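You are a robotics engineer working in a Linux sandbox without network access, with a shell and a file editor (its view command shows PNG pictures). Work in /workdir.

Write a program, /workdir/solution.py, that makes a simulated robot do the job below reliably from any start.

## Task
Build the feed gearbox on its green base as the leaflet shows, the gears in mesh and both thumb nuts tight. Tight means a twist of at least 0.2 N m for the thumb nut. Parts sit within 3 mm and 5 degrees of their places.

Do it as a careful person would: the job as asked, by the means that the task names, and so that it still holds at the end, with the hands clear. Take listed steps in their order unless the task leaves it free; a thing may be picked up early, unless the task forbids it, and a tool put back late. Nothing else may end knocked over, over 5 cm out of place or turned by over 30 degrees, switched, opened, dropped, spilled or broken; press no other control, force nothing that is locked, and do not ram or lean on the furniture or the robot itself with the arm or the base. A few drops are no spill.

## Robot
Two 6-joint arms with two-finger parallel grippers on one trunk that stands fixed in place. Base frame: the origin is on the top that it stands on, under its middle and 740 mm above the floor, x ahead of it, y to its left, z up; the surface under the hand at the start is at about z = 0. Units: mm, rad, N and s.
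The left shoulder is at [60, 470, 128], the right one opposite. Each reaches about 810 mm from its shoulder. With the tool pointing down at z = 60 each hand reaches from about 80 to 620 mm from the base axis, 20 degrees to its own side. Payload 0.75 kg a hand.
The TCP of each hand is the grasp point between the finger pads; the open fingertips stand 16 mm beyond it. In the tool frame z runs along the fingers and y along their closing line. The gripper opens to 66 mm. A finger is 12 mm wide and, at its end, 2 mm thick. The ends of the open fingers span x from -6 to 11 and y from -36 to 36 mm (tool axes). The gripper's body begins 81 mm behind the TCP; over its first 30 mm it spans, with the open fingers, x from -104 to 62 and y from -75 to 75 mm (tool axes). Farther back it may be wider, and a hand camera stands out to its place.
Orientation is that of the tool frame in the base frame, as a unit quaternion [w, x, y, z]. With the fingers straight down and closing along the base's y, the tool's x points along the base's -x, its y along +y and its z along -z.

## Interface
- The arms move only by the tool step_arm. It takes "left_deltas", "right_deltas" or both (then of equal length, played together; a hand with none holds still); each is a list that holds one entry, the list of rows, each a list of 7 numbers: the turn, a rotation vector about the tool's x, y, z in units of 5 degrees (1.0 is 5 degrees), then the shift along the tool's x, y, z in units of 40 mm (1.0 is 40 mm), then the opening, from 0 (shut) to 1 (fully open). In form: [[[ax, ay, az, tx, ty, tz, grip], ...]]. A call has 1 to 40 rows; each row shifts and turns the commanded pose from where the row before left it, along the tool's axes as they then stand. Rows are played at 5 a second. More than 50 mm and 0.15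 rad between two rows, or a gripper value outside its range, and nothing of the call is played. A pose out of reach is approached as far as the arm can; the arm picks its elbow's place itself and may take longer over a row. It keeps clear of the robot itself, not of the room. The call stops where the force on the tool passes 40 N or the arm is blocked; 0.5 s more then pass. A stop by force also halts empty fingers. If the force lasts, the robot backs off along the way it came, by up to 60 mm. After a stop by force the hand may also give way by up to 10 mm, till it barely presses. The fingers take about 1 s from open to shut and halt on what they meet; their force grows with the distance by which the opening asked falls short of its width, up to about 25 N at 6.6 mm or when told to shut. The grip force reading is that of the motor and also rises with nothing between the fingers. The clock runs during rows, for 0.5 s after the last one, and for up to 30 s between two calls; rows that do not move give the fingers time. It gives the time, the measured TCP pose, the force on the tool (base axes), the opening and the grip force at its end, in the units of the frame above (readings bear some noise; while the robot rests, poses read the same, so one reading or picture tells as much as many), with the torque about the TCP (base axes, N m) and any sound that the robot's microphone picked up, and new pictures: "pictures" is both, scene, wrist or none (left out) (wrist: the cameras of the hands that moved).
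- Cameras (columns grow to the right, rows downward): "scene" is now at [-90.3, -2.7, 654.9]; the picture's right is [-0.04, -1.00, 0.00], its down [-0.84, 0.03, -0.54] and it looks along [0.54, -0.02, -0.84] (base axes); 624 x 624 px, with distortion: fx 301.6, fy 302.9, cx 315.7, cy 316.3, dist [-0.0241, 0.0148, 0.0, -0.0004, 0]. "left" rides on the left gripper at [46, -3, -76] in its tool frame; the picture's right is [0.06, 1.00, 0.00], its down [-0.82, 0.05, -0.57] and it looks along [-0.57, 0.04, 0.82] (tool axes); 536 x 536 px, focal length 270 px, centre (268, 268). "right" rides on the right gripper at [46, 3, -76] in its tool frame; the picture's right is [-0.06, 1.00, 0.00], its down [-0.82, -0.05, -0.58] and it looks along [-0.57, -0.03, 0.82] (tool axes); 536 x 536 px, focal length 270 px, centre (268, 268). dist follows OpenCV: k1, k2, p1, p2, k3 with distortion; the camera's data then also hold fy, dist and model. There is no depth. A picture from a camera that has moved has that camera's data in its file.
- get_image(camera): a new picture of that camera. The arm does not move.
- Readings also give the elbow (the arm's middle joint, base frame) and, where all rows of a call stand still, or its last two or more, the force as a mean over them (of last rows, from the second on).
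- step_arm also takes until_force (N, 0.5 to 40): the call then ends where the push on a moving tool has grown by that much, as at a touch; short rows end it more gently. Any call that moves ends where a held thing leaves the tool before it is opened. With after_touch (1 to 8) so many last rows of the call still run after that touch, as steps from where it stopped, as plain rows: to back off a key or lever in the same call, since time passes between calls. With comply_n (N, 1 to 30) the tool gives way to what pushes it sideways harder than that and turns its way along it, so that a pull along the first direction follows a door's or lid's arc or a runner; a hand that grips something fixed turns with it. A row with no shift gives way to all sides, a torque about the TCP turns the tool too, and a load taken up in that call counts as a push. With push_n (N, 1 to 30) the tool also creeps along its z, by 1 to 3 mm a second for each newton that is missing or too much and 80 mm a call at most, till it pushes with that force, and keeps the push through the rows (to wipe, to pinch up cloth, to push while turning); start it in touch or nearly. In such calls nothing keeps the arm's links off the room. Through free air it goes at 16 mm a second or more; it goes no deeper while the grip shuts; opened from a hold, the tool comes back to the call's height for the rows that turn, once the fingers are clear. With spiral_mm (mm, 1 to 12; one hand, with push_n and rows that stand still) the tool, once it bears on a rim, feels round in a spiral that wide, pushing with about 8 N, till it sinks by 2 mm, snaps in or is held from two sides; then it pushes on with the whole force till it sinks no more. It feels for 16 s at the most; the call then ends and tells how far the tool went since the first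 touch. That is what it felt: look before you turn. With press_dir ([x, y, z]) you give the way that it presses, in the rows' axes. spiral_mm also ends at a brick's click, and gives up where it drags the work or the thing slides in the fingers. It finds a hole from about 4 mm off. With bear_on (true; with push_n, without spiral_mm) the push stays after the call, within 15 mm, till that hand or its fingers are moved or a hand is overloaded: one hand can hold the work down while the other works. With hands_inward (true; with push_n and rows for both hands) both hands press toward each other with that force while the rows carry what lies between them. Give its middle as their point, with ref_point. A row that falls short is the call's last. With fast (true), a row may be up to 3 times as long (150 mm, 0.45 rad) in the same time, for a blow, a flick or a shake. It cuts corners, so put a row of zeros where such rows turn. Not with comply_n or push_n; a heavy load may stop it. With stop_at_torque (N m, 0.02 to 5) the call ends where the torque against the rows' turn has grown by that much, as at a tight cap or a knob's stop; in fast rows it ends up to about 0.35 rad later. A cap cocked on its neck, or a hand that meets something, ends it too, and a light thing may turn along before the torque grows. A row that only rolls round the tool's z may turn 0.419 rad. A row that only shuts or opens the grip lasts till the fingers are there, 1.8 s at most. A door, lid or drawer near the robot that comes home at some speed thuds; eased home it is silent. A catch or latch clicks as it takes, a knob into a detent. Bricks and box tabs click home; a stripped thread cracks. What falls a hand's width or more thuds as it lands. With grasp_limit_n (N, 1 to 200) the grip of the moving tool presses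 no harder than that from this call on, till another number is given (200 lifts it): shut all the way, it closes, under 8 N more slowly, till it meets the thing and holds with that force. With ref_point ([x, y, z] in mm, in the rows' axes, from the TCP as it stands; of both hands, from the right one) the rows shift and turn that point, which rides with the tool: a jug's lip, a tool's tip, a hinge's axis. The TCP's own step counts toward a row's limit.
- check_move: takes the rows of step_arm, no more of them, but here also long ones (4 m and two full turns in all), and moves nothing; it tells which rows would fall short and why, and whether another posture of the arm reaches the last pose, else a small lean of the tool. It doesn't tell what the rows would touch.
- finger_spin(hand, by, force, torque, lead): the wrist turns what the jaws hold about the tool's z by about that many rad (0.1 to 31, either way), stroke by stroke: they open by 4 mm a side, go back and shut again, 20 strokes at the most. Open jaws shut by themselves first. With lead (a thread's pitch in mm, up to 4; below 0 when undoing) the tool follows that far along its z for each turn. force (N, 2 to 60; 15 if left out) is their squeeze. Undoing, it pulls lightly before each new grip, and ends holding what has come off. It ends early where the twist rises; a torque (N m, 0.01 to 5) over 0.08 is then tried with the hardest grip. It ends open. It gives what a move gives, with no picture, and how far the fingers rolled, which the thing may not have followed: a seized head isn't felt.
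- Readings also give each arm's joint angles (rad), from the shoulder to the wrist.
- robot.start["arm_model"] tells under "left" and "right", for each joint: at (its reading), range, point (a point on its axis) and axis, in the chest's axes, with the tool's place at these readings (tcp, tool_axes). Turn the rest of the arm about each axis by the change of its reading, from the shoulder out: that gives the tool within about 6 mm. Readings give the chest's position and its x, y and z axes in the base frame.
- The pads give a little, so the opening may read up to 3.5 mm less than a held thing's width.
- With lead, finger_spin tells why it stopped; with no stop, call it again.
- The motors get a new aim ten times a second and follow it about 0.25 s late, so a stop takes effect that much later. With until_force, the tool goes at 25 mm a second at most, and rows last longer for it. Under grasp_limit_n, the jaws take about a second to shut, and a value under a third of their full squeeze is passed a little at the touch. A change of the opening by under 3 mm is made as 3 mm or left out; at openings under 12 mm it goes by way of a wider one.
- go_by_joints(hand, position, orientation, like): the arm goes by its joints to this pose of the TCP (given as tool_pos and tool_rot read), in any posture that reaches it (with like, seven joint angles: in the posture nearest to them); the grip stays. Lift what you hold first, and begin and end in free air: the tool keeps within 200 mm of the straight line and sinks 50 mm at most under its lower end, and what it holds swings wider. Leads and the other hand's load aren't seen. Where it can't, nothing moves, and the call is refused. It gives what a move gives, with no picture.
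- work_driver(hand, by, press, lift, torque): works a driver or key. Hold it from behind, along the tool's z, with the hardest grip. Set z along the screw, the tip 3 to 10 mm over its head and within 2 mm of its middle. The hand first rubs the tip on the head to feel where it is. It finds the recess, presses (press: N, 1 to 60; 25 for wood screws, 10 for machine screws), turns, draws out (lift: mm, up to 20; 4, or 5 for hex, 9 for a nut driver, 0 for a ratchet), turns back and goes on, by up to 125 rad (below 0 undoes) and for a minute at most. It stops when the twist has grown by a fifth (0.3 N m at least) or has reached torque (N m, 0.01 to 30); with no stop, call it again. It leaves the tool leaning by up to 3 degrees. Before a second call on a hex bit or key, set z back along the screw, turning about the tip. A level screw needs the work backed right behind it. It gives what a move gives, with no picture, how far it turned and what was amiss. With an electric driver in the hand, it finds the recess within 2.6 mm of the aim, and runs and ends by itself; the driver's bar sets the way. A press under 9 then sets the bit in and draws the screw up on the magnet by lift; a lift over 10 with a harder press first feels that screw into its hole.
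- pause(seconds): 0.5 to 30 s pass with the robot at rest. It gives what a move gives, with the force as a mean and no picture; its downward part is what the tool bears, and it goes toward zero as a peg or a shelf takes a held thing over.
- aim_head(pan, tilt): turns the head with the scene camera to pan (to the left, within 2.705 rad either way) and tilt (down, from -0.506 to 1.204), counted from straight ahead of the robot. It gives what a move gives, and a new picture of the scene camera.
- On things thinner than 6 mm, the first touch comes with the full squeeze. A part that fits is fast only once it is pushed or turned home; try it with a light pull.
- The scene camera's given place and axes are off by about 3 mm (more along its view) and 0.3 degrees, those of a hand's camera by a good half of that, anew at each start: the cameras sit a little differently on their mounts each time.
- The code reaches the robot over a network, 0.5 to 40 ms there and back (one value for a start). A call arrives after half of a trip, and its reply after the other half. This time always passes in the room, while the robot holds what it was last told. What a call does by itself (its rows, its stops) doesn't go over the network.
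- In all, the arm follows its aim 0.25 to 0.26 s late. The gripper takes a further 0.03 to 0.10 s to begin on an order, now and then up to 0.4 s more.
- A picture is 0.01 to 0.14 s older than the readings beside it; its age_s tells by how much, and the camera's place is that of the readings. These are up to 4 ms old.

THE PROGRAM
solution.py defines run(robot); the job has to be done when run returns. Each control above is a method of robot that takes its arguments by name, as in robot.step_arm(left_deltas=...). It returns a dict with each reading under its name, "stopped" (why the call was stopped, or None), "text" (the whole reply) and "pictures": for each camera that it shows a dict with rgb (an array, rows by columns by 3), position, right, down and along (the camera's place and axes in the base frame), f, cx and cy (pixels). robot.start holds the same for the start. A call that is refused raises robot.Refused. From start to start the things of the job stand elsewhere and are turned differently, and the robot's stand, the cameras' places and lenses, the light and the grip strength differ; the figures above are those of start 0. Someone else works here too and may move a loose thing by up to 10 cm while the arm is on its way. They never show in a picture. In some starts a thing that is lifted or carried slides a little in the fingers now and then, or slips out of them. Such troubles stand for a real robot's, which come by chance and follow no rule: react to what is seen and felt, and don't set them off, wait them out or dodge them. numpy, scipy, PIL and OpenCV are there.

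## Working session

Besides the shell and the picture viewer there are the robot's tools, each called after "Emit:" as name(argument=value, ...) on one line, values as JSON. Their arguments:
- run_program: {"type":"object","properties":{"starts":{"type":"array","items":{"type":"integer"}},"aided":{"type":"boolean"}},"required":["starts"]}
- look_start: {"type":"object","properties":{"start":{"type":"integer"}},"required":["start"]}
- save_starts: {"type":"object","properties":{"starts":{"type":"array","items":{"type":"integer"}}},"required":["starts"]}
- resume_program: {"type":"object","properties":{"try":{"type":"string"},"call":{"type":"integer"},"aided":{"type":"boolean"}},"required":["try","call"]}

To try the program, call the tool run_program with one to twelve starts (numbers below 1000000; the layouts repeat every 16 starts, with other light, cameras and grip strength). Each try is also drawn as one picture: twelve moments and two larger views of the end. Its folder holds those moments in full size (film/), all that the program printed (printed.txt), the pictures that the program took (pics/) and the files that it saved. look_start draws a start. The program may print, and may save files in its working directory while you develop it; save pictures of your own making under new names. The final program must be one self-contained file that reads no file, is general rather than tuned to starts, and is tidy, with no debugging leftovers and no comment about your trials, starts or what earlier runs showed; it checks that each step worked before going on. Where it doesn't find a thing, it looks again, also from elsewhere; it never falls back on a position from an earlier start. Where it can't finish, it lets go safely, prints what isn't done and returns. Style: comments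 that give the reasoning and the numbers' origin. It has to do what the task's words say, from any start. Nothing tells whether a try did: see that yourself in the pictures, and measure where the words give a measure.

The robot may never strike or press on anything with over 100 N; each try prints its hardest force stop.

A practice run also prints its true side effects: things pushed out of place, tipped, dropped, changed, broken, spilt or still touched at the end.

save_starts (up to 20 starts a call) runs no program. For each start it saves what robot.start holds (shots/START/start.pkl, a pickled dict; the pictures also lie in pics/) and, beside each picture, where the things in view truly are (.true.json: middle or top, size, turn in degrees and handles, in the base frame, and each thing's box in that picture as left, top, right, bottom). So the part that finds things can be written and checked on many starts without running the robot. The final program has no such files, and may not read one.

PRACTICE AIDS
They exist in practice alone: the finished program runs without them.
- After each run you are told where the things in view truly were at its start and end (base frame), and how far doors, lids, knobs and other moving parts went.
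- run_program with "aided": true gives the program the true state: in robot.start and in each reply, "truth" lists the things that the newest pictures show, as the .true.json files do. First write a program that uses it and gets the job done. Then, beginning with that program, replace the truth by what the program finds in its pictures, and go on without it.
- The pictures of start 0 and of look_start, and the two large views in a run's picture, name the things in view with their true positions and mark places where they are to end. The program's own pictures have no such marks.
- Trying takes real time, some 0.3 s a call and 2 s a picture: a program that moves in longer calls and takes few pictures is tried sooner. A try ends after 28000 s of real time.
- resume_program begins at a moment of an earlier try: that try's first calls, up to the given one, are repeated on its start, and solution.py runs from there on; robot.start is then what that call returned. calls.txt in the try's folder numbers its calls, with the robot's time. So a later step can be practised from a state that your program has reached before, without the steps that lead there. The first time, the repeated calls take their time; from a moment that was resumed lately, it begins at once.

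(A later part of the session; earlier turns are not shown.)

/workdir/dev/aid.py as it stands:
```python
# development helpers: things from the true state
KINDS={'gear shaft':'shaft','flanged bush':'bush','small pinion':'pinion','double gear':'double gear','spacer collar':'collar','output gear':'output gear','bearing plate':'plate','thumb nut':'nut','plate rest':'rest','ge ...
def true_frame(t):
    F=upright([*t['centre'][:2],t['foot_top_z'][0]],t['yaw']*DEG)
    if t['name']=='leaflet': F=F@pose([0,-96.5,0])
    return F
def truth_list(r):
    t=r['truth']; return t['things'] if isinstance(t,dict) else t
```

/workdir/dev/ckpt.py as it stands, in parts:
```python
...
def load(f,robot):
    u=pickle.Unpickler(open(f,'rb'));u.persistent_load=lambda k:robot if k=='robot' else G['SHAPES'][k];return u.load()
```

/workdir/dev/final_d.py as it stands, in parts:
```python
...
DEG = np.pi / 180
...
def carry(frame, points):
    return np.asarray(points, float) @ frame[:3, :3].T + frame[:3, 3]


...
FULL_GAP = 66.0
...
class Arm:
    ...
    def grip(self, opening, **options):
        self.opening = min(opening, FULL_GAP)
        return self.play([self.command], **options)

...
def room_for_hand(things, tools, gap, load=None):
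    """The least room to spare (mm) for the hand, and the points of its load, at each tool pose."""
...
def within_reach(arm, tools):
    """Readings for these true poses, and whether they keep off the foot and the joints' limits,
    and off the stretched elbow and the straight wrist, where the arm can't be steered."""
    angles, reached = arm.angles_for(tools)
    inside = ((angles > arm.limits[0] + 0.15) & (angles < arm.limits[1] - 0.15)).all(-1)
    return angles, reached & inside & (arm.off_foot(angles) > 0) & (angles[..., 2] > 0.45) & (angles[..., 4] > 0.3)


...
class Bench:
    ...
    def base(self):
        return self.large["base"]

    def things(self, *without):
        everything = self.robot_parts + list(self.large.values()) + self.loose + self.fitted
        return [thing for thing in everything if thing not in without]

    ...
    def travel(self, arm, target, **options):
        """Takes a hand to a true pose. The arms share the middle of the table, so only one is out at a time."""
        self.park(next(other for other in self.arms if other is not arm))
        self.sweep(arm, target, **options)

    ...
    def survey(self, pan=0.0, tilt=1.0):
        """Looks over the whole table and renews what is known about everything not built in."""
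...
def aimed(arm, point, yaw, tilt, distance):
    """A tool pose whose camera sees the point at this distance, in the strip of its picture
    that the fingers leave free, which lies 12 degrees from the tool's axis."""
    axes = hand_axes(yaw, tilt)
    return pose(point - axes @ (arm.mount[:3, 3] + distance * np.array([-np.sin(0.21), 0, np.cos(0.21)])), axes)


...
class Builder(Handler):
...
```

```bash
cd /workdir; grep -n "^class \|    def \|^def " src/p4_arm.py src/p5_room.py src/p7_bench.py src/p1_geometry.py; sed -n '/def travel/,/def view_of/p' src/p7_bench.py | head -70; sed -n '/^class Bench/,/def things/p' src/p7_bench.py | head -50
```

```text
src/p4_arm.py:19:def both_fingers(points, gap):
src/p4_arm.py:23:def finger_shape(gap):
src/p4_arm.py:30:def hand_points(gap):
src/p4_arm.py:50:class Arm:
src/p4_arm.py:56:    def __init__(self, robot, side):
src/p4_arm.py:83:    def chain(self, angles):
src/p4_arm.py:97:    def jacobian(self, angles):
src/p4_arm.py:101:    def solve(self, targets, guess=None):
src/p4_arm.py:123:    def bearing(self, points):
src/p4_arm.py:126:    def off_foot(self, angles):
src/p4_arm.py:132:    def loads(self, angles):
src/p4_arm.py:143:    def true_tool(self, angles, errors=None):
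src/p4_arm.py:149:    def true_mount(self, errors=None):
src/p4_arm.py:152:    def angles_for(self, targets, guess=None):
src/p4_arm.py:160:    def tool(self):
src/p4_arm.py:163:    def learn(self, view, sighting, frame, doubt):
src/p4_arm.py:173:    def refit(self):
src/p4_arm.py:176:        def misfit(scaled):
src/p4_arm.py:186:    def set_mount(self, change):
src/p4_arm.py:190:    def check_mount(self, view):
src/p4_arm.py:200:    def note(self, reply):
src/p4_arm.py:209:    def guess_command(self):
src/p4_arm.py:214:    def deltas(self, commands, opening):
src/p4_arm.py:220:    def may_descend(self, tool, height, opening):
src/p4_arm.py:235:    def play(self, commands, **options):
src/p4_arm.py:258:    def grip(self, opening, **options):
src/p4_arm.py:262:    def dead_band(self, angles):
src/p4_arm.py:267:    def settle(self):
src/p4_arm.py:272:    def follow(self, path, rest=1, touching=False, **options):
src/p4_arm.py:286:    def in_steps(self, commands):
src/p4_arm.py:295:    def line(self, target, step=25.0, start=None):
src/p4_arm.py:303:    def lift(self, height, **options):
src/p4_arm.py:311:    def miss(self, target, point=TIP):
src/p4_arm.py:315:    def come_down(self, target, heights, point=TIP, within=1.0, **options):
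src/p4_arm.py:330:    def arc(self, start, end):
src/p4_arm.py:341:    def look(self):
src/p5_room.py:13:class Thing:
src/p5_room.py:14:    def __init__(self, kind, frame, kinds=None):
src/p5_room.py:17:    def become(self, kind, frame, kinds=None):
src/p5_room.py:23:    def middle(self):
src/p5_room.py:27:    def tumbled(self):
src/p5_room.py:31:def clearance(things, points):
src/p5_room.py:42:def room_for_hand(things, tools, gap, load=None):
src/p5_room.py:51:def within_reach(arm, tools):
src/p5_room.py:59:def route(arm, things, goal):
src/p5_room.py:66:    def room_at(angles):
src/p5_room.py:97:class Trouble(Exception):
src/p5_room.py:101:def first_of(options, complaint):
src/p7_bench.py:7:class Bench:
src/p7_bench.py:8:    def __init__(self, robot):
src/p7_bench.py:26:    def base(self):
src/p7_bench.py:29:    def things(self, *without):
src/p7_bench.py:33:    def near(self, point, *without):
src/p7_bench.py:38:    def nearest_arm(self, point):
src/p7_bench.py:41:    def travel(self, arm, target, **options):
src/p7_bench.py:46:    def sweep(self, arm, target, **options):
src/p7_bench.py:52:    def park(self, arm):
src/p7_bench.py:63:    def survey(self, pan=0.0, tilt=1.0):
src/p7_bench.py:96:    def survey_afresh(self):
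src/p7_bench.py:100:    def was_dismissed(self, point):
src/p7_bench.py:103:    def suspect(self, chart, part, point):
src/p7_bench.py:113:    def renew(self, chart, kind):
src/p7_bench.py:140:    def move(self, thing, frame):
src/p7_bench.py:147:    def interpret(self, chart, kinds, cell):
src/p7_bench.py:153:    def support(self, point, margin=0.0):
src/p7_bench.py:164:    def calibrate(self, arm, wanted=6):
src/p7_bench.py:206:    def base_yaw(self, frame):
src/p7_bench.py:210:def aimed(arm, point, yaw, tilt, distance):
src/p1_geometry.py:32:def turn(vector):
src/p1_geometry.py:36:def turn_vector(matrix):
src/p1_geometry.py:40:def pose(position=(0, 0, 0), axes=None):
src/p1_geometry.py:48:def upright(position, yaw=0.0):
src/p1_geometry.py:52:def inverse(frame):
src/p1_geometry.py:56:def carry(frame, points):
src/p1_geometry.py:60:def shifted(frame, shift):
src/p1_geometry.py:64:def spun(frame, yaws):
src/p1_geometry.py:69:def changed(frame, change, pivot=None):
src/p1_geometry.py:76:def change_between(start, end, pivot=None):
src/p1_geometry.py:82:def square_axes(matrix):
src/p1_geometry.py:88:def unit(vector):
src/p1_geometry.py:92:def swing(start, end):
src/p1_geometry.py:98:def yaw_of(frame):
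src/p1_geometry.py:102:def lean_of(frame):
src/p1_geometry.py:106:def wrap(angle, period=2 * np.pi):
src/p1_geometry.py:110:def heading(angle):
src/p1_geometry.py:114:def hand_axes(yaw, tilt=0.0):
src/p1_geometry.py:119:def spread(shift, angle, axes=None):
src/p1_geometry.py:131:class Shape:
src/p1_geometry.py:132:    def __init__(self, teeth=0):
src/p1_geometry.py:141:    def edge(self, points, tangents):
src/p1_geometry.py:146:    def line(self, start, end, step=4.0):
src/p1_geometry.py:152:    def ring(self, radius, z, x=0.0, y=0.0, first=0.0, sweep=2 * np.pi, step=1.6):
src/p1_geometry.py:159:    def barrel(self, radius, bottom, top, x=0.0, y=0.0):
src/p1_geometry.py:164:    def cylinder(self, radius, bottom, top, x=0.0, y=0.0):
src/p1_geometry.py:167:    def bore(self, radius, top):
src/p1_geometry.py:170:    def outline(self, half_x, half_y, corner, z, step=4.0):
src/p1_geometry.py:180:    def box(self, half_x, half_y, bottom, top, x=0.0, y=0.0):
src/p1_geometry.py:184:    def wheel(self, teeth, bottom, top, first=0.0):
src/p1_geometry.py:197:    def phases(self):
src/p1_geometry.py:201:    def edges(self, eye):
src/p1_geometry.py:222:    def hides(self, points, eye, margin):
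src/p1_geometry.py:229:        def span(axis, low, high):
src/p1_geometry.py:246:    def corners(self):
src/p1_geometry.py:254:    def distance(self, points):
    def travel(self, arm, target, **options):
        """Takes a hand to a true pose. The arms share the middle of the table, so only one is out at a time."""
        self.park(next(other for other in self.arms if other is not arm))
        self.sweep(arm, target, **options)

    def sweep(self, arm, target, **options):
        goal, reached = arm.angles_for(target)
        if not reached:
            raise Trouble(f"the {arm.side} hand can't reach its goal")
        arm.follow(route(arm, self.things(), goal), **options)

    def park(self, arm):
        """Folds the arm ahead of its own foot, clear of the other arm and the head camera's view."""
        berth, here = (pose(arm.shoulder * [1, 1, 0] + 230 * heading(bearing) + 215 * UP, hand_axes(bearing))
                       for bearing in (0.0, arm.bearing(arm.tool[:3, 3])))
        if np.linalg.norm(arm.tool[:3, 3] - berth[:3, 3]) > 60:
            # Before the first survey nothing is known, so the hand draws in before it swings.
            for target in [berth] if self.large else [here, berth]:
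                self.sweep(arm, target)

    # ---------------------------------------------------------------- the survey

    def survey(self, pan=0.0, tilt=1.0):
        """Looks over the whole table and renews what is known about everything not built in."""
        for arm in self.arms:
            self.park(arm)
        chart = Chart(View(self.robot.aim_head(pan=pan, tilt=tilt)["pictures"]["scene"]))
        for thing in self.robot_parts:
            chart.strike(thing)
        for arm in self.arms:
            if arm.lost:
                self.suspect(chart, *arm.lost)
            arm.lost = None
        self.chart = chart
        taken = [part.kind for part in self.fitted + [arm.part for arm in self.arms] if part]
        for kind in ("leaflet", "base", "plate"):
            if kind not in taken:
                self.renew(chart, kind)
            if kind in self.large:
                chart.strike(self.large[kind])
        if "plate" in self.large and "rest" not in self.large:
            self.large["rest"] = Thing("rest", self.large["plate"].pose @ pose([0, 0, -REST_TOP]))
        bare = chart.free.copy()
        for kind in ("board", "rack"):
            self.renew(chart, kind)
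            if kind in self.large:
                chart.strike(self.large[kind])
        chart.free = bare
        rack = self.large.get("rack")
        self.loose = self.identified + [Thing(kind, rack.pose @ pose(place)) for kind, place in self.slots if rack]
        for thing in self.loose + self.fitted:
            chart.strike(thing)
        spotted = [self.interpret(chart, kinds, cell) for kinds, cell in chart.find_small()]
        self.loose += [thing for thing in spotted if not self.was_dismissed(thing.middle)]

    def survey_afresh(self):
        self.identified, self.dismissed = [], []
        self.survey()

    def was_dismissed(self, point):
        return any(np.linalg.norm(point - spot) < 12 for spot in self.dismissed)

    def suspect(self, chart, part, point):
        """Lists where a part may have come to rest that slipped out at this point: where it was
        taken from, wherever the table has changed since, and under the point."""
        changed_spots = [self.interpret(chart, (part.kind,), cell) for cell in chart.changes(self.chart)]
        self.suspects = [part] + [thing for thing in changed_spots if np.linalg.norm(thing.middle - part.middle) > 20
                                  and np.linalg.norm((thing.middle - point)[:2]) < 250][:4]
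        self.suspects.append(Thing(part.kind, pose([*point[:2], self.support(point)])))
        self.fallen[part.kind] = point * [1, 1, 0]
class Bench:
    def __init__(self, robot):
        self.robot = robot
        self.arms = [Arm(robot, "left"), Arm(robot, "right")]
        self.robot_parts = [Thing("pole", pose())] + [Thing("foot", pose(arm.shoulder * [1, 1, 0])) for arm in self.arms]
        self.large = {}         # base, leaflet, rack, board, the plate and its rest
        self.loose = []         # small parts that are not built in
        self.fitted = []        # parts on the base
        self.slots = list(SLOTS)    # places in the rack that no hand camera has looked at yet
        self.identified = []    # loose parts that a hand camera has seen
        self.dismissed = []     # spots at which it saw none
        self.suspects = []      # where a part that has fallen may be
        self.fallen = {}        # the kinds of which one has fallen, and where
        self.failed_grips = []
        self.chart = None
        self.place = None       # where the part that is being worked on belongs
        self.doubts = []        # what has been done but could not be confirmed

    @property
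    def base(self):
        return self.large["base"]

    def things(self, *without):
```

```bash
cd /workdir; sed -n 210,214p src/p7_bench.py; sed -n 114,118p src/p1_geometry.py; sed -n 42,58p src/p5_room.py; sed -n 341,352p src/p4_arm.py; sed -n 164,204p src/p7_bench.py; sed -n 56,82p src/p4_arm.py
```

```text
def aimed(arm, point, yaw, tilt, distance):
    """A tool pose whose camera sees the point at this distance, in the strip of its picture
    that the fingers leave free, which lies 12 degrees from the tool's axis."""
    axes = hand_axes(yaw, tilt)
    return pose(point - axes @ (arm.mount[:3, 3] + distance * np.array([-np.sin(0.21), 0, np.cos(0.21)])), axes)
def hand_axes(yaw, tilt=0.0):
    """Fingers down, the hand camera looking along the yaw, the fingertips tilted that way."""
    return turn([0, 0, yaw]) @ turn([0, -tilt, 0]) @ np.diag([-1.0, 1.0, -1.0])


def room_for_hand(things, tools, gap, load=None):
    """The least room to spare (mm) for the hand, and the points of its load, at each tool pose."""
    points, needs = hand_points(gap)
    if load is not None:
        points, needs = np.vstack([points, load]), np.r_[needs, np.ones(len(load))]
    points = points @ tools[..., :3, :3].swapaxes(-1, -2) + tools[..., None, :3, 3]
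    return (clearance(things, points) - needs).min(-1)


def within_reach(arm, tools):
    """Readings for these true poses, and whether they keep off the foot and the joints' limits,
    and off the stretched elbow and the straight wrist, where the arm can't be steered."""
    angles, reached = arm.angles_for(tools)
    inside = ((angles > arm.limits[0] + 0.15) & (angles < arm.limits[1] - 0.15)).all(-1)
    return angles, reached & inside & (arm.off_foot(angles) > 0) & (angles[..., 2] > 0.45) & (angles[..., 4] > 0.3)


    def look(self):
        """The hand camera's picture, taken with the last move if there is one."""
        picture = (self.reply.get("pictures") or {}).get(self.side)
        if picture is None or self.reply is self.robot.start:
            picture = self.robot.get_image(camera=self.side)["pictures"][self.side]
        view = View(picture, self.true_mount())
        blind = np.zeros(view.blind.shape, np.uint8)
        cv2.fillPoly(blind, [view.project(outline).astype(np.int32)
                             for outline in both_fingers(FINGER_OUTLINE, self.gap)], 1)
        view.blind = cv2.dilate(blind, np.ones((7, 7), np.uint8)) > 0
        view.camera = self.tool @ view.camera
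        return view
    def calibrate(self, arm, wanted=6):
        """The readings are off by degrees, mostly through the joints' zeros. Pictures of the
        base from postures as unlike as possible tell those errors; the fingers tell the mount's."""
        centre = carry(self.base.pose, [0, 0, BASE_TOP])
        mounts, taken = [], []
        for _ in range(2 * wanted):
            # The first pictures are taken from afar, where the errors can't make the hand touch.
            far = len(arm.sightings) < 2
            tools = np.array([aimed(arm, centre, arm.bearing(centre) + yaw * DEG, tilt * DEG, distance)
                              for yaw in range(-120, 121, 15) for tilt in (-15, 0, 15, 30)
                              for distance in ([320, 360] if far else [230, 270])])
            angles, good = within_reach(arm, tools)
            good &= room_for_hand(self.things(), tools, FULL_GAP) > (30 if far else 20)
            # The fingers hide least of the base where it lies across the picture.
            merit = np.abs(tools[:, :3, 1] @ self.base.pose[:3, 0]) * (2 if far else 0.3)
            if taken:
                merit += np.linalg.norm((angles[:, None] - taken) * [1, 2, 2, 1, 1, 0.5], axis=2).min(1)
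            choice = np.where(good, merit, -1).argmax()
            if not good[choice]:
                break
            with contextlib.suppress(Trouble):      # a picture from where the hand has got to does as well
                self.travel(arm, tools[choice], pictures="wrist")
            taken.append(angles[choice])
            view = arm.look()
            change, score = arm.check_mount(view)
            mounts += [(score, change)] if score > 0.5 else []
            starts = [self.base.pose, Chart(view).find_large("base")]
            sighting = clearest(view.fit(self.base.shape, upright(start[:3, 3] + lift * UP, self.base_yaw(start)),
                                         spread(40, 8), reaches=(12, 9, 6, 4, 3, 2, 1.5, 1.5))
                                for start in starts if start is not None for lift in (-12, 0, 12))
            trace(f"calibrate {arm.side}", view, [(self.base.shape, sighting.pose)], sighting.score,
                  change_between(self.base.pose, sighting.pose) * [1, 1, 1, 57, 57, 57], change[:3], score)
            if sighting.score > 0.55:
                arm.learn(view, sighting, self.base.pose, spread(0.1, 0.02))
            if len(arm.sightings) == wanted:
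                break
        if len(arm.sightings) < 3 or not mounts:
            raise Trouble(f"the {arm.side} hand's camera could not make out the base")
        clearest_three = sorted(mounts, key=lambda mount: -mount[0])[:3]
        arm.set_mount(np.median([change for _, change in clearest_three], 0))
        self.park(arm)
    def __init__(self, robot, side):
        self.robot, self.side = robot, side
        model, chest = robot.start["arm_model"][side], np.array(robot.start["chest position"])
        self.zero = np.array(model["at"])[JOINTS]
        self.limits = np.array(model["range"])[JOINTS].T
        self.origins = np.array(model["point"])[JOINTS] + chest
        self.axes = unit(np.array(model["axis"])[JOINTS])
        self.rest = pose(model["tcp"] + chest, square_axes(np.transpose(model["tool_axes"])))
        self.shoulder = self.origins[1]
        # What a radian of turn about the tool's z does to the joints: the arms are mirror images.
        self.roll = np.r_[np.zeros(5), np.sign(self.axes[5] @ self.rest[:3, 2])]
        self.mount = pose([46, -3 if side == "left" else 3, -76],
                          (inverse(self.rest) @ View(robot.start["pictures"][side]).camera)[:3, :3])
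        self.usual, self.sizes = np.zeros(len(self.SIZES)), self.SIZES.copy()
        self.errors = self.usual.copy()
        self.sightings = []
        self.answers = {}   # what the robot has said about poses near its foot
        self.opening = FULL_GAP
        self.slack = self.lead = self.aim = np.zeros(6)
        # The thing in the fingers, and its pose in the tool frame: as last seen, and as it was taken.
        self.part = self.hold = self.first_hold = None
        self.lost = None    # a part that has slipped out and is not looked for yet, and where it did
        self.note(robot.start)
        self.guess_command()

    # ---------------------------------------------------------------- kinematics
```

```bash
cd /workdir; cat > dev/inspect_end.py <<'EOF'
# Development only: looks under the plate of a finished gearbox and prints the true places.
exec(open('/workdir/dev/final_d.py').read())
def run(robot):
    robot.start["pictures"] = {s: robot.get_image(camera=s)["pictures"][s] for s in ("left", "right", "scene")}
    if "arm_model" not in robot.start:
        import pickle
        robot.start["arm_model"] = pickle.load(open('/workdir/shots/0/start.pkl', 'rb'))["arm_model"]
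    b = Builder(robot); b.survey()
    centre = carry(b.base.pose, [0, 0, 30]); seen = {}
    for arm in b.arms:
        for lo, hi in ((-60, 60), (120, 240)):
            opts = [(t, y, d) for t in (60, 50, 40, 30) for y in sorted(range(lo, hi + 1, 15), key=lambda y: abs(y - (lo + hi) / 2)) for d in (190, 220, 260)]
            tools = np.array([aimed(arm, centre, y * DEG, t * DEG, d) for t, y, d in opts])
            good = within_reach(arm, tools)[1] & (room_for_hand(b.things(), tools, FULL_GAP) > 25)
            if not good.any():
                continue
            k = good.argmax()
            try:
                arm.grip(FULL_GAP); b.travel(arm, tools[k])
            except Exception as e:
                print('move', e)
            r = robot.get_image(camera=arm.side)
            cv2.imwrite(f'under_{arm.side}_{lo}.png', np.array(r["pictures"][arm.side]["rgb"], np.uint8)[..., ::-1])
            print(arm.side, opts[k], [str({k2: v for k2, v in t.items() if k2 in ('name', 'middle')}) for t in r.get("truth", []) if any(w in str(t) for w in ("pinion", "collar", "gear shaft"))] if isinstance(r.get("truth"), list) else str(r.get("truth"))[:1500])
EOF
ls shots | head -3; grep -n "truth" dev/aid.py | head -5; cp dev/inspect_end.py solution.py
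```

```text
0
1
10
7:def truth_list(r):
8:    t=r['truth']; return t['things'] if isinstance(t,dict) else t
```

Emit:
resume_program(try="057_start1054", call=521, aided=true)

```text
start 1054: the program ran to its end; ended at 1465 s after 17 calls; force stops 0; side effects: none; picture: runs/058_start1054/film.png
truly, at the start (base frame, mm): gear shaft middle [202.0, 223.0, 38.0], turned -94.0 degrees; flanged bush middle [138.0, 226.0, 30.0], turned -94.0 degrees; gear shaft middle [198.0, 167.0, 38.0], turned -94.0 degrees; flanged bush middle [134.0, 171.0, 30.0], turned -94.0 degrees; gear shaft middle [195.0, 111.0, 38.0], turned -94.0 degrees; flanged bush middle [131.0, 115.0, 30.0], turned -94.0 degrees; small pinion middle [473.0, -302.0, 13.0], turned -167.0 degrees; double gear middle [315.0, -353.0, 23.0], turned 49.0 degrees; spacer collar middle [375.0, -266.0, 7.0], turned -129.0 degrees; output gear middle [10.0, -169.0, 6.0], turned -125.0 degrees; bearing plate middle [352.0, -63.0, 25.0], turned -112.0 degrees; thumb nut middle [193.0, -474.0, 9.0], turned 73.0 degrees; thumb nut middle [387.0, -326.0, 9.0], turned 178.0 degrees; plate rest middle [352.0, -63.0, 10.0], turned -112.0 degrees; leaflet middle [573.0, -12.0, 133.0], turned -103.0 degrees; gearbox base middle [230.0, -100.0, 35.0], turned -90.0 degrees
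truly, at the end (base frame, mm): gear shaft middle [230.0, -141.0, 40.0], turned -31.0 degrees; flanged bush middle [230.0, -141.0, 59.0], turned 45.0 degrees; gear shaft middle [229.0, -60.0, 40.0], turned -108.0 degrees; flanged bush middle [230.0, -60.0, 59.0], turned 53.0 degrees; gear shaft middle [230.0, -100.0, 40.0], turned -105.0 degrees; flanged bush middle [230.0, -100.0, 59.0], turned -105.0 degrees; small pinion middle [230.0, -60.0, 35.0], turned -95.0 degrees; double gear middle [230.0, -100.0, 35.0], turned 93.0 degrees; spacer collar middle [230.0, -141.0, 29.0], turned -84.0 degrees; output gear middle [230.0, -141.0, 42.0], turned 130.0 degrees; bearing plate middle [229.0, -100.0, 54.0], turned -90.0 degrees; thumb nut middle [230.0, -192.0, 68.0], turned -101.0 degrees; thumb nut middle [230.0, -8.0, 68.0], turned -5.0 degrees; gearbox base middle [230.0, -100.0, 35.0], turned -90.0 degrees; plate rest middle [352.0, -63.0, 10.0], turned -112.0 degrees; gear board middle [260.0, -350.0, 5.0], turned -90.0 degrees
left (50, -60, 220) ["{'name': 'gear shaft'}", "{'name': 'gear shaft'}", "{'name': 'gear shaft'}", "{'name': 'small pinion'}"]
left (60, 225, 190) ["{'name': 'gear shaft'}", "{'name': 'gear shaft'}", "{'name': 'gear shaft'}", "{'name': 'small pinion'}", "{'name': 'spacer collar'}"]
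right (60, 15, 190) ["{'name': 'gear shaft'}", "{'name': 'gear shaft'}", "{'name': 'gear shaft'}", "{'name': 'small pinion'}", "{'name': 'spacer collar'}"]
right (60, 135, 190) ["{'name': 'gear shaft'}", "{'name': 'gear shaft'}", "{'name': 'gear shaft'}", "{'name': 'small pinion'}", "{'name': 'spacer collar'}"]
```

```bash
cd /workdir; python3 -c "
import glob,cv2,numpy as np
fs=sorted(glob.glob('runs/058_start1054/**/under_*.png',recursive=True));print(fs)
T=[cv2.resize(cv2.imread(f)[240:480,68:468],None,fx=1.5,fy=1.5,interpolation=cv2.INTER_CUBIC) for f in fs]
T=[np.uint8((t/255.)**0.7*255) for t in T]
cv2.imwrite('/tmp/under1054.png',np.vstack([np.hstack(T[:2]),np.hstack(T[2:4])]))"
```

```text
['runs/058_start1054/under_left_-60.png', 'runs/058_start1054/under_left_120.png', 'runs/058_start1054/under_right_-60.png', 'runs/058_start1054/under_right_120.png']
```

View /tmp/under1054.png

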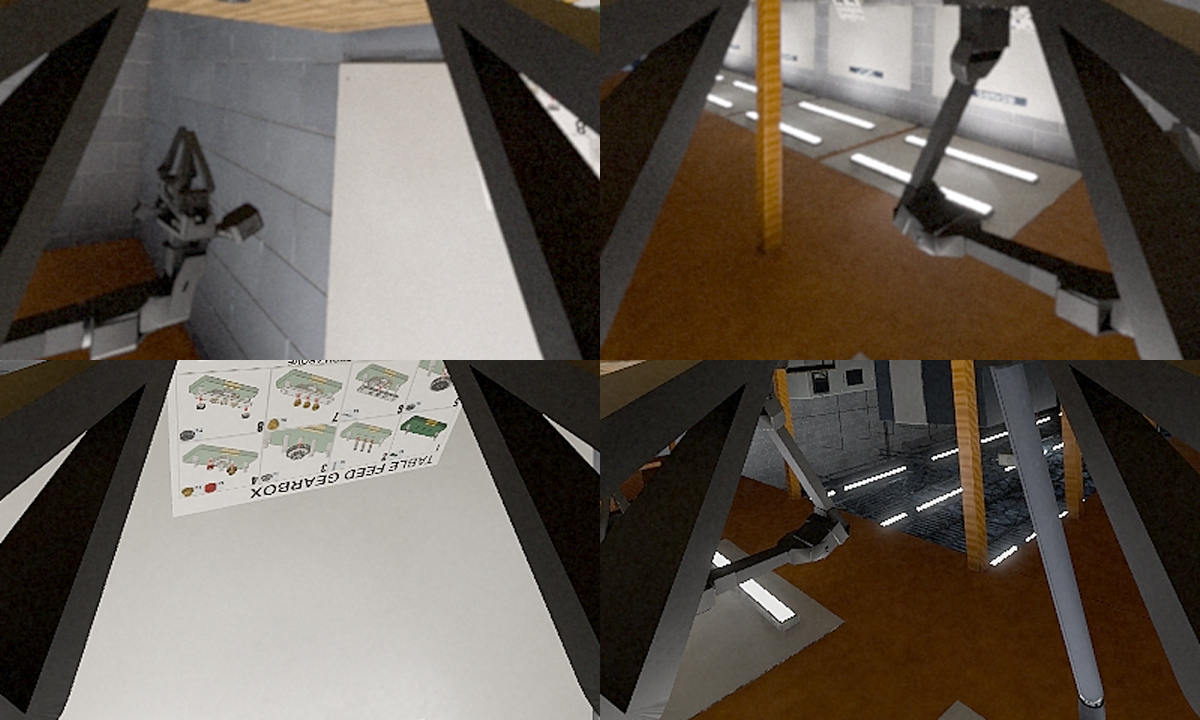

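Emit:
resume_program(try="057_start1055", call=421, aided=true)

```text
start 1055: the program crashed; ended at 1233 s after 4 calls; force stops 0; side effects: none; picture: runs/059_start1055/film.png
truly, at the start (base frame, mm): gear shaft middle [322.0, 316.0, 38.0], turned -121.0 degrees; flanged bush middle [267.0, 349.0, 30.0], turned -121.0 degrees; gear shaft middle [293.0, 268.0, 38.0], turned -121.0 degrees; flanged bush middle [238.0, 301.0, 30.0], turned -121.0 degrees; gear shaft middle [264.0, 220.0, 38.0], turned -121.0 degrees; flanged bush middle [209.0, 253.0, 30.0], turned -121.0 degrees; small pinion middle [367.0, 73.0, 13.0], turned -164.0 degrees; double gear middle [322.0, -144.0, 13.0], turned -171.0 degrees; spacer collar middle [236.0, -395.0, 7.0], turned -151.0 degrees; output gear middle [276.0, -258.0, 6.0], turned 160.0 degrees; bearing plate middle [285.0, 41.0, 25.0], turned -91.0 degrees; thumb nut middle [179.0, -195.0, 19.0], turned 95.0 degrees; thumb nut middle [109.0, -140.0, 19.0], turned -8.0 degrees; leaflet middle [527.0, 29.0, 133.0], turned -86.0 degrees; plate rest middle [285.0, 41.0, 10.0], turned -91.0 degrees; shaft board middle [266.0, 285.0, 10.0], turned -121.0 degrees
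truly, at the end (base frame, mm): flanged bush middle [180.0, 9.0, 59.0], turned -164.0 degrees; flanged bush middle [180.0, 90.0, 59.0], turned -162.0 degrees; gear shaft middle [180.0, 50.0, 40.0], turned -150.0 degrees; flanged bush middle [180.0, 50.0, 59.0], turned -135.0 degrees; double gear middle [180.0, 50.0, 35.0], turned -166.0 degrees; output gear middle [180.0, 9.0, 42.0], turned -174.0 degrees; bearing plate middle [180.0, 50.0, 54.0], turned -90.0 degrees; thumb nut middle [180.0, -42.0, 68.0], turned -135.0 degrees; thumb nut middle [180.0, 142.0, 68.0], turned -17.0 degrees; shaft board middle [265.0, 285.0, 10.0], turned -121.0 degrees; gear board middle [128.0, -219.0, 5.0], turned -92.0 degrees
Traceback (most recent call last):
  File "solution.py", line 9, in run
    centre = carry(b.base.pose, [0, 0, 30]); seen = {}
                   ^^^^^^
  File "<string>", line 1186, in base
KeyError: 'base'
```

```bash
cd /workdir; cp dev/final_d.py solution.py; cmp solution.py runs/057_start1059/solution.py && echo "solution.py restored: identical to the file of run 057"; python3 -c "
import glob,cv2,numpy as np
rows=[]
for s in (1054,1055):
    fs=sorted(glob.glob(f'runs/05[89]_start{s}/**/under_*.png',recursive=True));print(fs)
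    T=[cv2.resize(cv2.imread(f)[60:240,88:448][::-1,::-1],None,fx=1.7,fy=1.7,interpolation=cv2.INTER_CUBIC) for f in fs]
    T=[np.uint8((t/255.)**0.7*255) for t in T]
    for t in T: cv2.putText(t,str(s),(4,18),0,0.6,(0,255,255),2)
    T+=[T[0]*0]*(4-len(T))
    rows+=[np.hstack(T[:2]),np.hstack(T[2:4])]
cv2.imwrite('/tmp/under.png',np.vstack(rows))"
```

```text
solution.py restored: identical to the file of run 057
['runs/058_start1054/under_left_-60.png', 'runs/058_start1054/under_left_120.png', 'runs/058_start1054/under_right_-60.png', 'runs/058_start1054/under_right_120.png']
[]Traceback (most recent call last):
  File "<string>", line 9, in <module>
    T+=[T[0]*0]*(4-len(T))
        ~^^^
IndexError: list index out of range
```

View /tmp/under.png

```text
The path /tmp/under.png does not exist. Please provide a valid path.
```

```bash
cd /workdir; cmp solution.py dev/final_d.py && echo same; sed -n 113,146p src/p7_bench.py; grep -n "large.pop\|del self.large" src/*.py
sed -i 's/^    b = Builder(robot); b.survey()$/    b = Builder(robot); b.large["base"] = Thing("base", upright([180, 50, 0], -np.pi \/ 2)); b.survey()/' dev/inspect_end.py; grep -n "Builder" dev/inspect_end.py; cp dev/inspect_end.py solution.py
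```

```text
same
    def renew(self, chart, kind):
        """Keeps a large thing's pose while its edges are still there, else searches for it."""
        known = self.large.get(kind)
        hiding = [(thing.shape, thing.pose) for thing in self.fitted]
        if known:
            check = chart.measure(kind, known.pose, hiding)
            if check.score > 0.6 * known.score:
                if np.linalg.norm((check.pose - known.pose)[:2, 3]) > 6:
                    self.move(known, check.pose)
                return
        rough = chart.find_large(kind)
        if rough is None:
            return
        sighting = chart.measure(kind, rough)
        either = spun(sighting.pose, [0, np.pi])
        # The base's yellow label and the rack's brass bushes tell which way round they stand.
        marks = {"base": LABEL, "rack": [place for name, place in SLOTS if name == "bush"]}.get(kind)
        if known or marks is None:
            frame = min(either, key=lambda f: abs(wrap(yaw_of(f) - yaw_of(known.pose if known else rough))))
        else:
            frame = max(either, key=lambda f: chart.yellowest(carry(f, marks)))
        if not known:
            self.large[kind] = Thing(kind, frame)
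            self.large[kind].score = sighting.score
        elif sighting.score > check.score + 0.1:
            self.move(known, frame)

    def move(self, thing, frame):
        """Notes a thing's new pose. The base is not fixed to the table; what is built on it goes along."""
        change = frame @ inverse(thing.pose)
        for moved in [thing] + self.fitted * (thing.kind == "base"):
            moved.pose = change @ moved.pose
            moved.pose[:3, :3] = square_axes(moved.pose[:3, :3])

8:    b = Builder(robot); b.large["base"] = Thing("base", upright([180, 50, 0], -np.pi / 2)); b.survey()
```

Emit:
resume_program(try="057_start1055", call=421, aided=true)

```text
start 1055: the program crashed; ended at 1233 s after 4 calls; force stops 0; side effects: none; picture: runs/060_start1055/film.png
truly, at the start (base frame, mm): gear shaft middle [322.0, 316.0, 38.0], turned -121.0 degrees; flanged bush middle [267.0, 349.0, 30.0], turned -121.0 degrees; gear shaft middle [293.0, 268.0, 38.0], turned -121.0 degrees; flanged bush middle [238.0, 301.0, 30.0], turned -121.0 degrees; gear shaft middle [264.0, 220.0, 38.0], turned -121.0 degrees; flanged bush middle [209.0, 253.0, 30.0], turned -121.0 degrees; small pinion middle [367.0, 73.0, 13.0], turned -164.0 degrees; double gear middle [322.0, -144.0, 13.0], turned -171.0 degrees; spacer collar middle [236.0, -395.0, 7.0], turned -151.0 degrees; output gear middle [276.0, -258.0, 6.0], turned 160.0 degrees; bearing plate middle [285.0, 41.0, 25.0], turned -91.0 degrees; thumb nut middle [179.0, -195.0, 19.0], turned 95.0 degrees; thumb nut middle [109.0, -140.0, 19.0], turned -8.0 degrees; leaflet middle [527.0, 29.0, 133.0], turned -86.0 degrees; plate rest middle [285.0, 41.0, 10.0], turned -91.0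 degrees; shaft board middle [266.0, 285.0, 10.0], turned -121.0 degrees
truly, at the end (base frame, mm): flanged bush middle [180.0, 9.0, 59.0], turned -164.0 degrees; flanged bush middle [180.0, 90.0, 59.0], turned -162.0 degrees; gear shaft middle [180.0, 50.0, 40.0], turned -150.0 degrees; flanged bush middle [180.0, 50.0, 59.0], turned -135.0 degrees; double gear middle [180.0, 50.0, 35.0], turned -166.0 degrees; output gear middle [180.0, 9.0, 42.0], turned -174.0 degrees; bearing plate middle [180.0, 50.0, 54.0], turned -90.0 degrees; thumb nut middle [180.0, -42.0, 68.0], turned -135.0 degrees; thumb nut middle [180.0, 142.0, 68.0], turned -17.0 degrees; shaft board middle [265.0, 285.0, 10.0], turned -121.0 degrees; gear board middle [128.0, -219.0, 5.0], turned -92.0 degrees
Traceback (most recent call last):
  File "solution.py", line 8, in run
    b = Builder(robot); b.large["base"] = Thing("base", upright([180, 50, 0], -np.pi / 2)); b.survey()
                                                                                            ~~~~~~~~^^
  File "<string>", line 1237, in survey
  File "<string>", line 1277, in renew
AttributeError: 'Thing' object has no attribute 'score'
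```

```bash
cd /workdir; cp dev/final_d.py solution.py; cmp solution.py runs/057_start1059/solution.py && echo "solution.py restored: identical to the file of run 057"; python3 -c "
import glob,cv2,numpy as np
T=[]
for f in sorted(glob.glob('runs/0[56]?_start105[45]/under_*.png')):
    t=cv2.resize(cv2.imread(f)[50:230,88:448][::-1,::-1],None,fx=1.7,fy=1.7,interpolation=cv2.INTER_CUBIC)
    t=np.uint8((t/255.)**0.7*255);cv2.putText(t,f[14:],(4,18),0,0.6,(0,255,255),2);T.append(t);print(f)
T+=[T[0]*0]*(len(T)%2)
cv2.imwrite('/tmp/under.png',np.vstack([np.hstack(T[i:i+2]) for i in range(0,len(T),2)]))"
```

```text
solution.py restored: identical to the file of run 057
runs/058_start1054/under_left_-60.png
runs/058_start1054/under_left_120.png
runs/058_start1054/under_right_-60.png
runs/058_start1054/under_right_120.png
```

```bash
cd /workdir; grep -n "large\[[^]]*\] *=\|large\[[^]]*\]\.score\|self.renew(" dev/final_d.py
sed -i 's/; b.survey()$/; b.base.score = 0.0; b.survey()/' dev/inspect_end.py; grep -n "Builder" dev/inspect_end.py; cp dev/inspect_end.py solution.py
```

```text
1237:                self.renew(chart, kind)
1241:            self.large["rest"] = Thing("rest", self.large["plate"].pose @ pose([0, 0, -REST_TOP]))
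1244:            self.renew(chart, kind)
1293:            self.large[kind] = Thing(kind, frame)
1294:            self.large[kind].score = sighting.score
1821:            self.large["plate"] = part
8:    b = Builder(robot); b.large["base"] = Thing("base", upright([180, 50, 0], -np.pi / 2)); b.base.score = 0.0; b.survey()
```

Emit:
resume_program(try="057_start1055", call=421, aided=true)

```text
start 1055: the program ran to its end; ended at 1270 s after 17 calls; force stops 0; side effects: none; picture: runs/061_start1055/film.png
truly, at the start (base frame, mm): gear shaft middle [322.0, 316.0, 38.0], turned -121.0 degrees; flanged bush middle [267.0, 349.0, 30.0], turned -121.0 degrees; gear shaft middle [293.0, 268.0, 38.0], turned -121.0 degrees; flanged bush middle [238.0, 301.0, 30.0], turned -121.0 degrees; gear shaft middle [264.0, 220.0, 38.0], turned -121.0 degrees; flanged bush middle [209.0, 253.0, 30.0], turned -121.0 degrees; small pinion middle [367.0, 73.0, 13.0], turned -164.0 degrees; double gear middle [322.0, -144.0, 13.0], turned -171.0 degrees; spacer collar middle [236.0, -395.0, 7.0], turned -151.0 degrees; output gear middle [276.0, -258.0, 6.0], turned 160.0 degrees; bearing plate middle [285.0, 41.0, 25.0], turned -91.0 degrees; thumb nut middle [179.0, -195.0, 19.0], turned 95.0 degrees; thumb nut middle [109.0, -140.0, 19.0], turned -8.0 degrees; leaflet middle [527.0, 29.0, 133.0], turned -86.0 degrees; plate rest middle [285.0, 41.0, 10.0], turned -91.0 degrees; shaft board middle [266.0, 285.0, 10.0], turned -121.0 degrees
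truly, at the end (base frame, mm): gear shaft middle [180.0, 9.0, 40.0], turned -165.0 degrees; flanged bush middle [180.0, 9.0, 59.0], turned -164.0 degrees; gear shaft middle [180.0, 90.0, 40.0], turned -151.0 degrees; flanged bush middle [180.0, 90.0, 59.0], turned -162.0 degrees; gear shaft middle [180.0, 50.0, 40.0], turned -150.0 degrees; flanged bush middle [180.0, 50.0, 59.0], turned -135.0 degrees; small pinion middle [180.0, 90.0, 35.0], turned -156.0 degrees; double gear middle [180.0, 50.0, 35.0], turned -166.0 degrees; spacer collar middle [180.0, 9.0, 29.0], turned -90.0 degrees; output gear middle [180.0, 9.0, 42.0], turned -174.0 degrees; bearing plate middle [180.0, 50.0, 54.0], turned -90.0 degrees; thumb nut middle [180.0, -42.0, 68.0], turned -135.0 degrees; thumb nut middle [180.0, 142.0, 68.0], turned -17.0 degrees; plate rest middle [285.0, 41.0, 10.0], turned -91.0 degrees; gearbox base middle [180.0, 50.0, 35.0], turned -90.0 degrees; gear board middle [128.0, -219.0, 5.0], turned -92.0 degrees
left (60, -30, 260) ["{'name': 'gear shaft'}", "{'name': 'gear shaft'}", "{'name': 'gear shaft'}", "{'name': 'small pinion'}", "{'name': 'spacer collar'}"]
left (60, 210, 190) ["{'name': 'gear shaft'}", "{'name': 'gear shaft'}", "{'name': 'gear shaft'}", "{'name': 'small pinion'}", "{'name': 'spacer collar'}"]
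right (60, 60, 260) ["{'name': 'gear shaft'}", "{'name': 'gear shaft'}", "{'name': 'gear shaft'}", "{'name': 'small pinion'}", "{'name': 'spacer collar'}"]
right (60, 150, 190) ["{'name': 'gear shaft'}", "{'name': 'gear shaft'}", "{'name': 'gear shaft'}", "{'name': 'small pinion'}", "{'name': 'spacer collar'}"]
```

```bash
cd /workdir; cp dev/final_d.py solution.py; cmp solution.py runs/057_start1059/solution.py && echo "solution.py restored: identical to the file of run 057"; python3 -c "
import glob,cv2,numpy as np
T=[]
for f in sorted(glob.glob('runs/0[56]?_start105[45]/under_*.png')):
    t=cv2.resize(cv2.imread(f)[50:230,88:448][::-1,::-1],None,fx=1.7,fy=1.7,interpolation=cv2.INTER_CUBIC)
    t=np.uint8((t/255.)**0.7*255);cv2.putText(t,f[14:],(4,18),0,0.6,(0,255,255),2);T.append(t);print(f)
T+=[T[0]*0]*(len(T)%2)
cv2.imwrite('/tmp/under.png',np.vstack([np.hstack(T[i:i+2]) for i in range(0,len(T),2)]))"
```

```text
solution.py restored: identical to the file of run 057
runs/058_start1054/under_left_-60.png
runs/058_start1054/under_left_120.png
runs/058_start1054/under_right_-60.png
runs/058_start1054/under_right_120.png
runs/061_start1055/under_left_-60.png
runs/061_start1055/under_left_120.png
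runs/061_start1055/under_right_-60.png
runs/061_start1055/under_right_120.png
```

View /tmp/under.png

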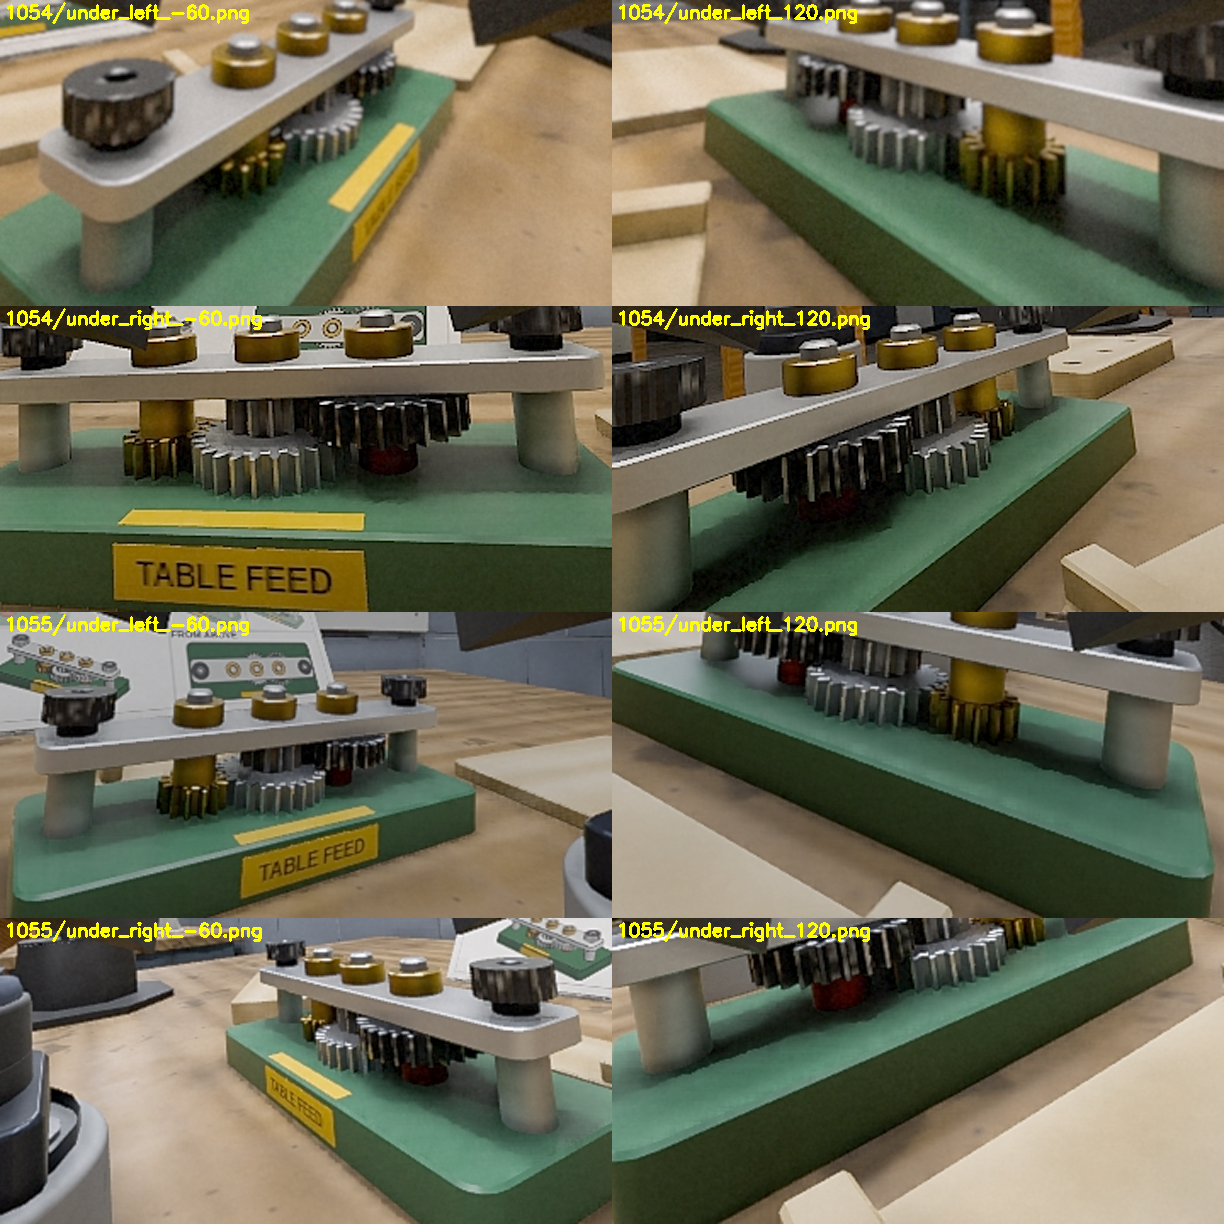

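```bash
cd /workdir; sed -n 1796,1826p solution.py; grep -n 'large.get("plate")\|large\["plate"\]' solution.py; cmp solution.py runs/057_start1048/solution.py && echo identical; python3 -B -c "import solution; print('imports')"; grep -n "open(\|pickle\|truth\|imwrite\|trace" solution.py; cat runs/057_*/printed.txt | sort | uniq -c
```

```text
        arm.grip(gap)
        arm.lift(LOOK_HEIGHT)
        arm.opening = FULL_GAP

    def forget(self, part):
        """Takes a part off all the lists of what lies about."""
        rack = self.large.get("rack")
        self.slots = [(kind, place) for kind, place in self.slots
                      if not rack or kind != part.kind or np.linalg.norm(carry(rack.pose, place) - part.pose[:3, 3]) > 10]
        self.large = {kind: thing for kind, thing in self.large.items() if thing is not part}
        self.loose, self.identified = ([thing for thing in things if thing is not part]
                                       for things in (self.loose, self.identified))

    def dismiss(self, part):
        """Notes that there is no part where one was thought to be."""
        self.forget(part)
        self.dismissed.append(part.middle)
        return False

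    def note_loose(self, part):
        """Notes a part that has been seen from close by, in place of whatever was guessed to be there."""
        for thing in list(self.loose):
            if part.shape.distance(carry(inverse(part.pose), [thing.middle]))[0] < 6:
                self.forget(thing)
        if part.kind == "plate":
            self.large["plate"] = part
        else:
            self.loose.append(part)
            self.identified.append(part)

    def check_hold(self, arm, view):
1241:            self.large["rest"] = Thing("rest", self.large["plate"].pose @ pose([0, 0, -REST_TOP]))
1821:            self.large["plate"] = part
identical
imports
     12 The gearbox is built, with both nuts tight.
      2 Trouble with the bush: it slipped out of the fingers.
      1 Trouble with the double gear: it slipped out of the fingers.
      1 Trouble with the nut: the right arm fell short of its goal.
      1 Trouble with the plate: it slipped out of the fingers.
      1 Trouble with the shaft: it slipped out of the fingers.
```

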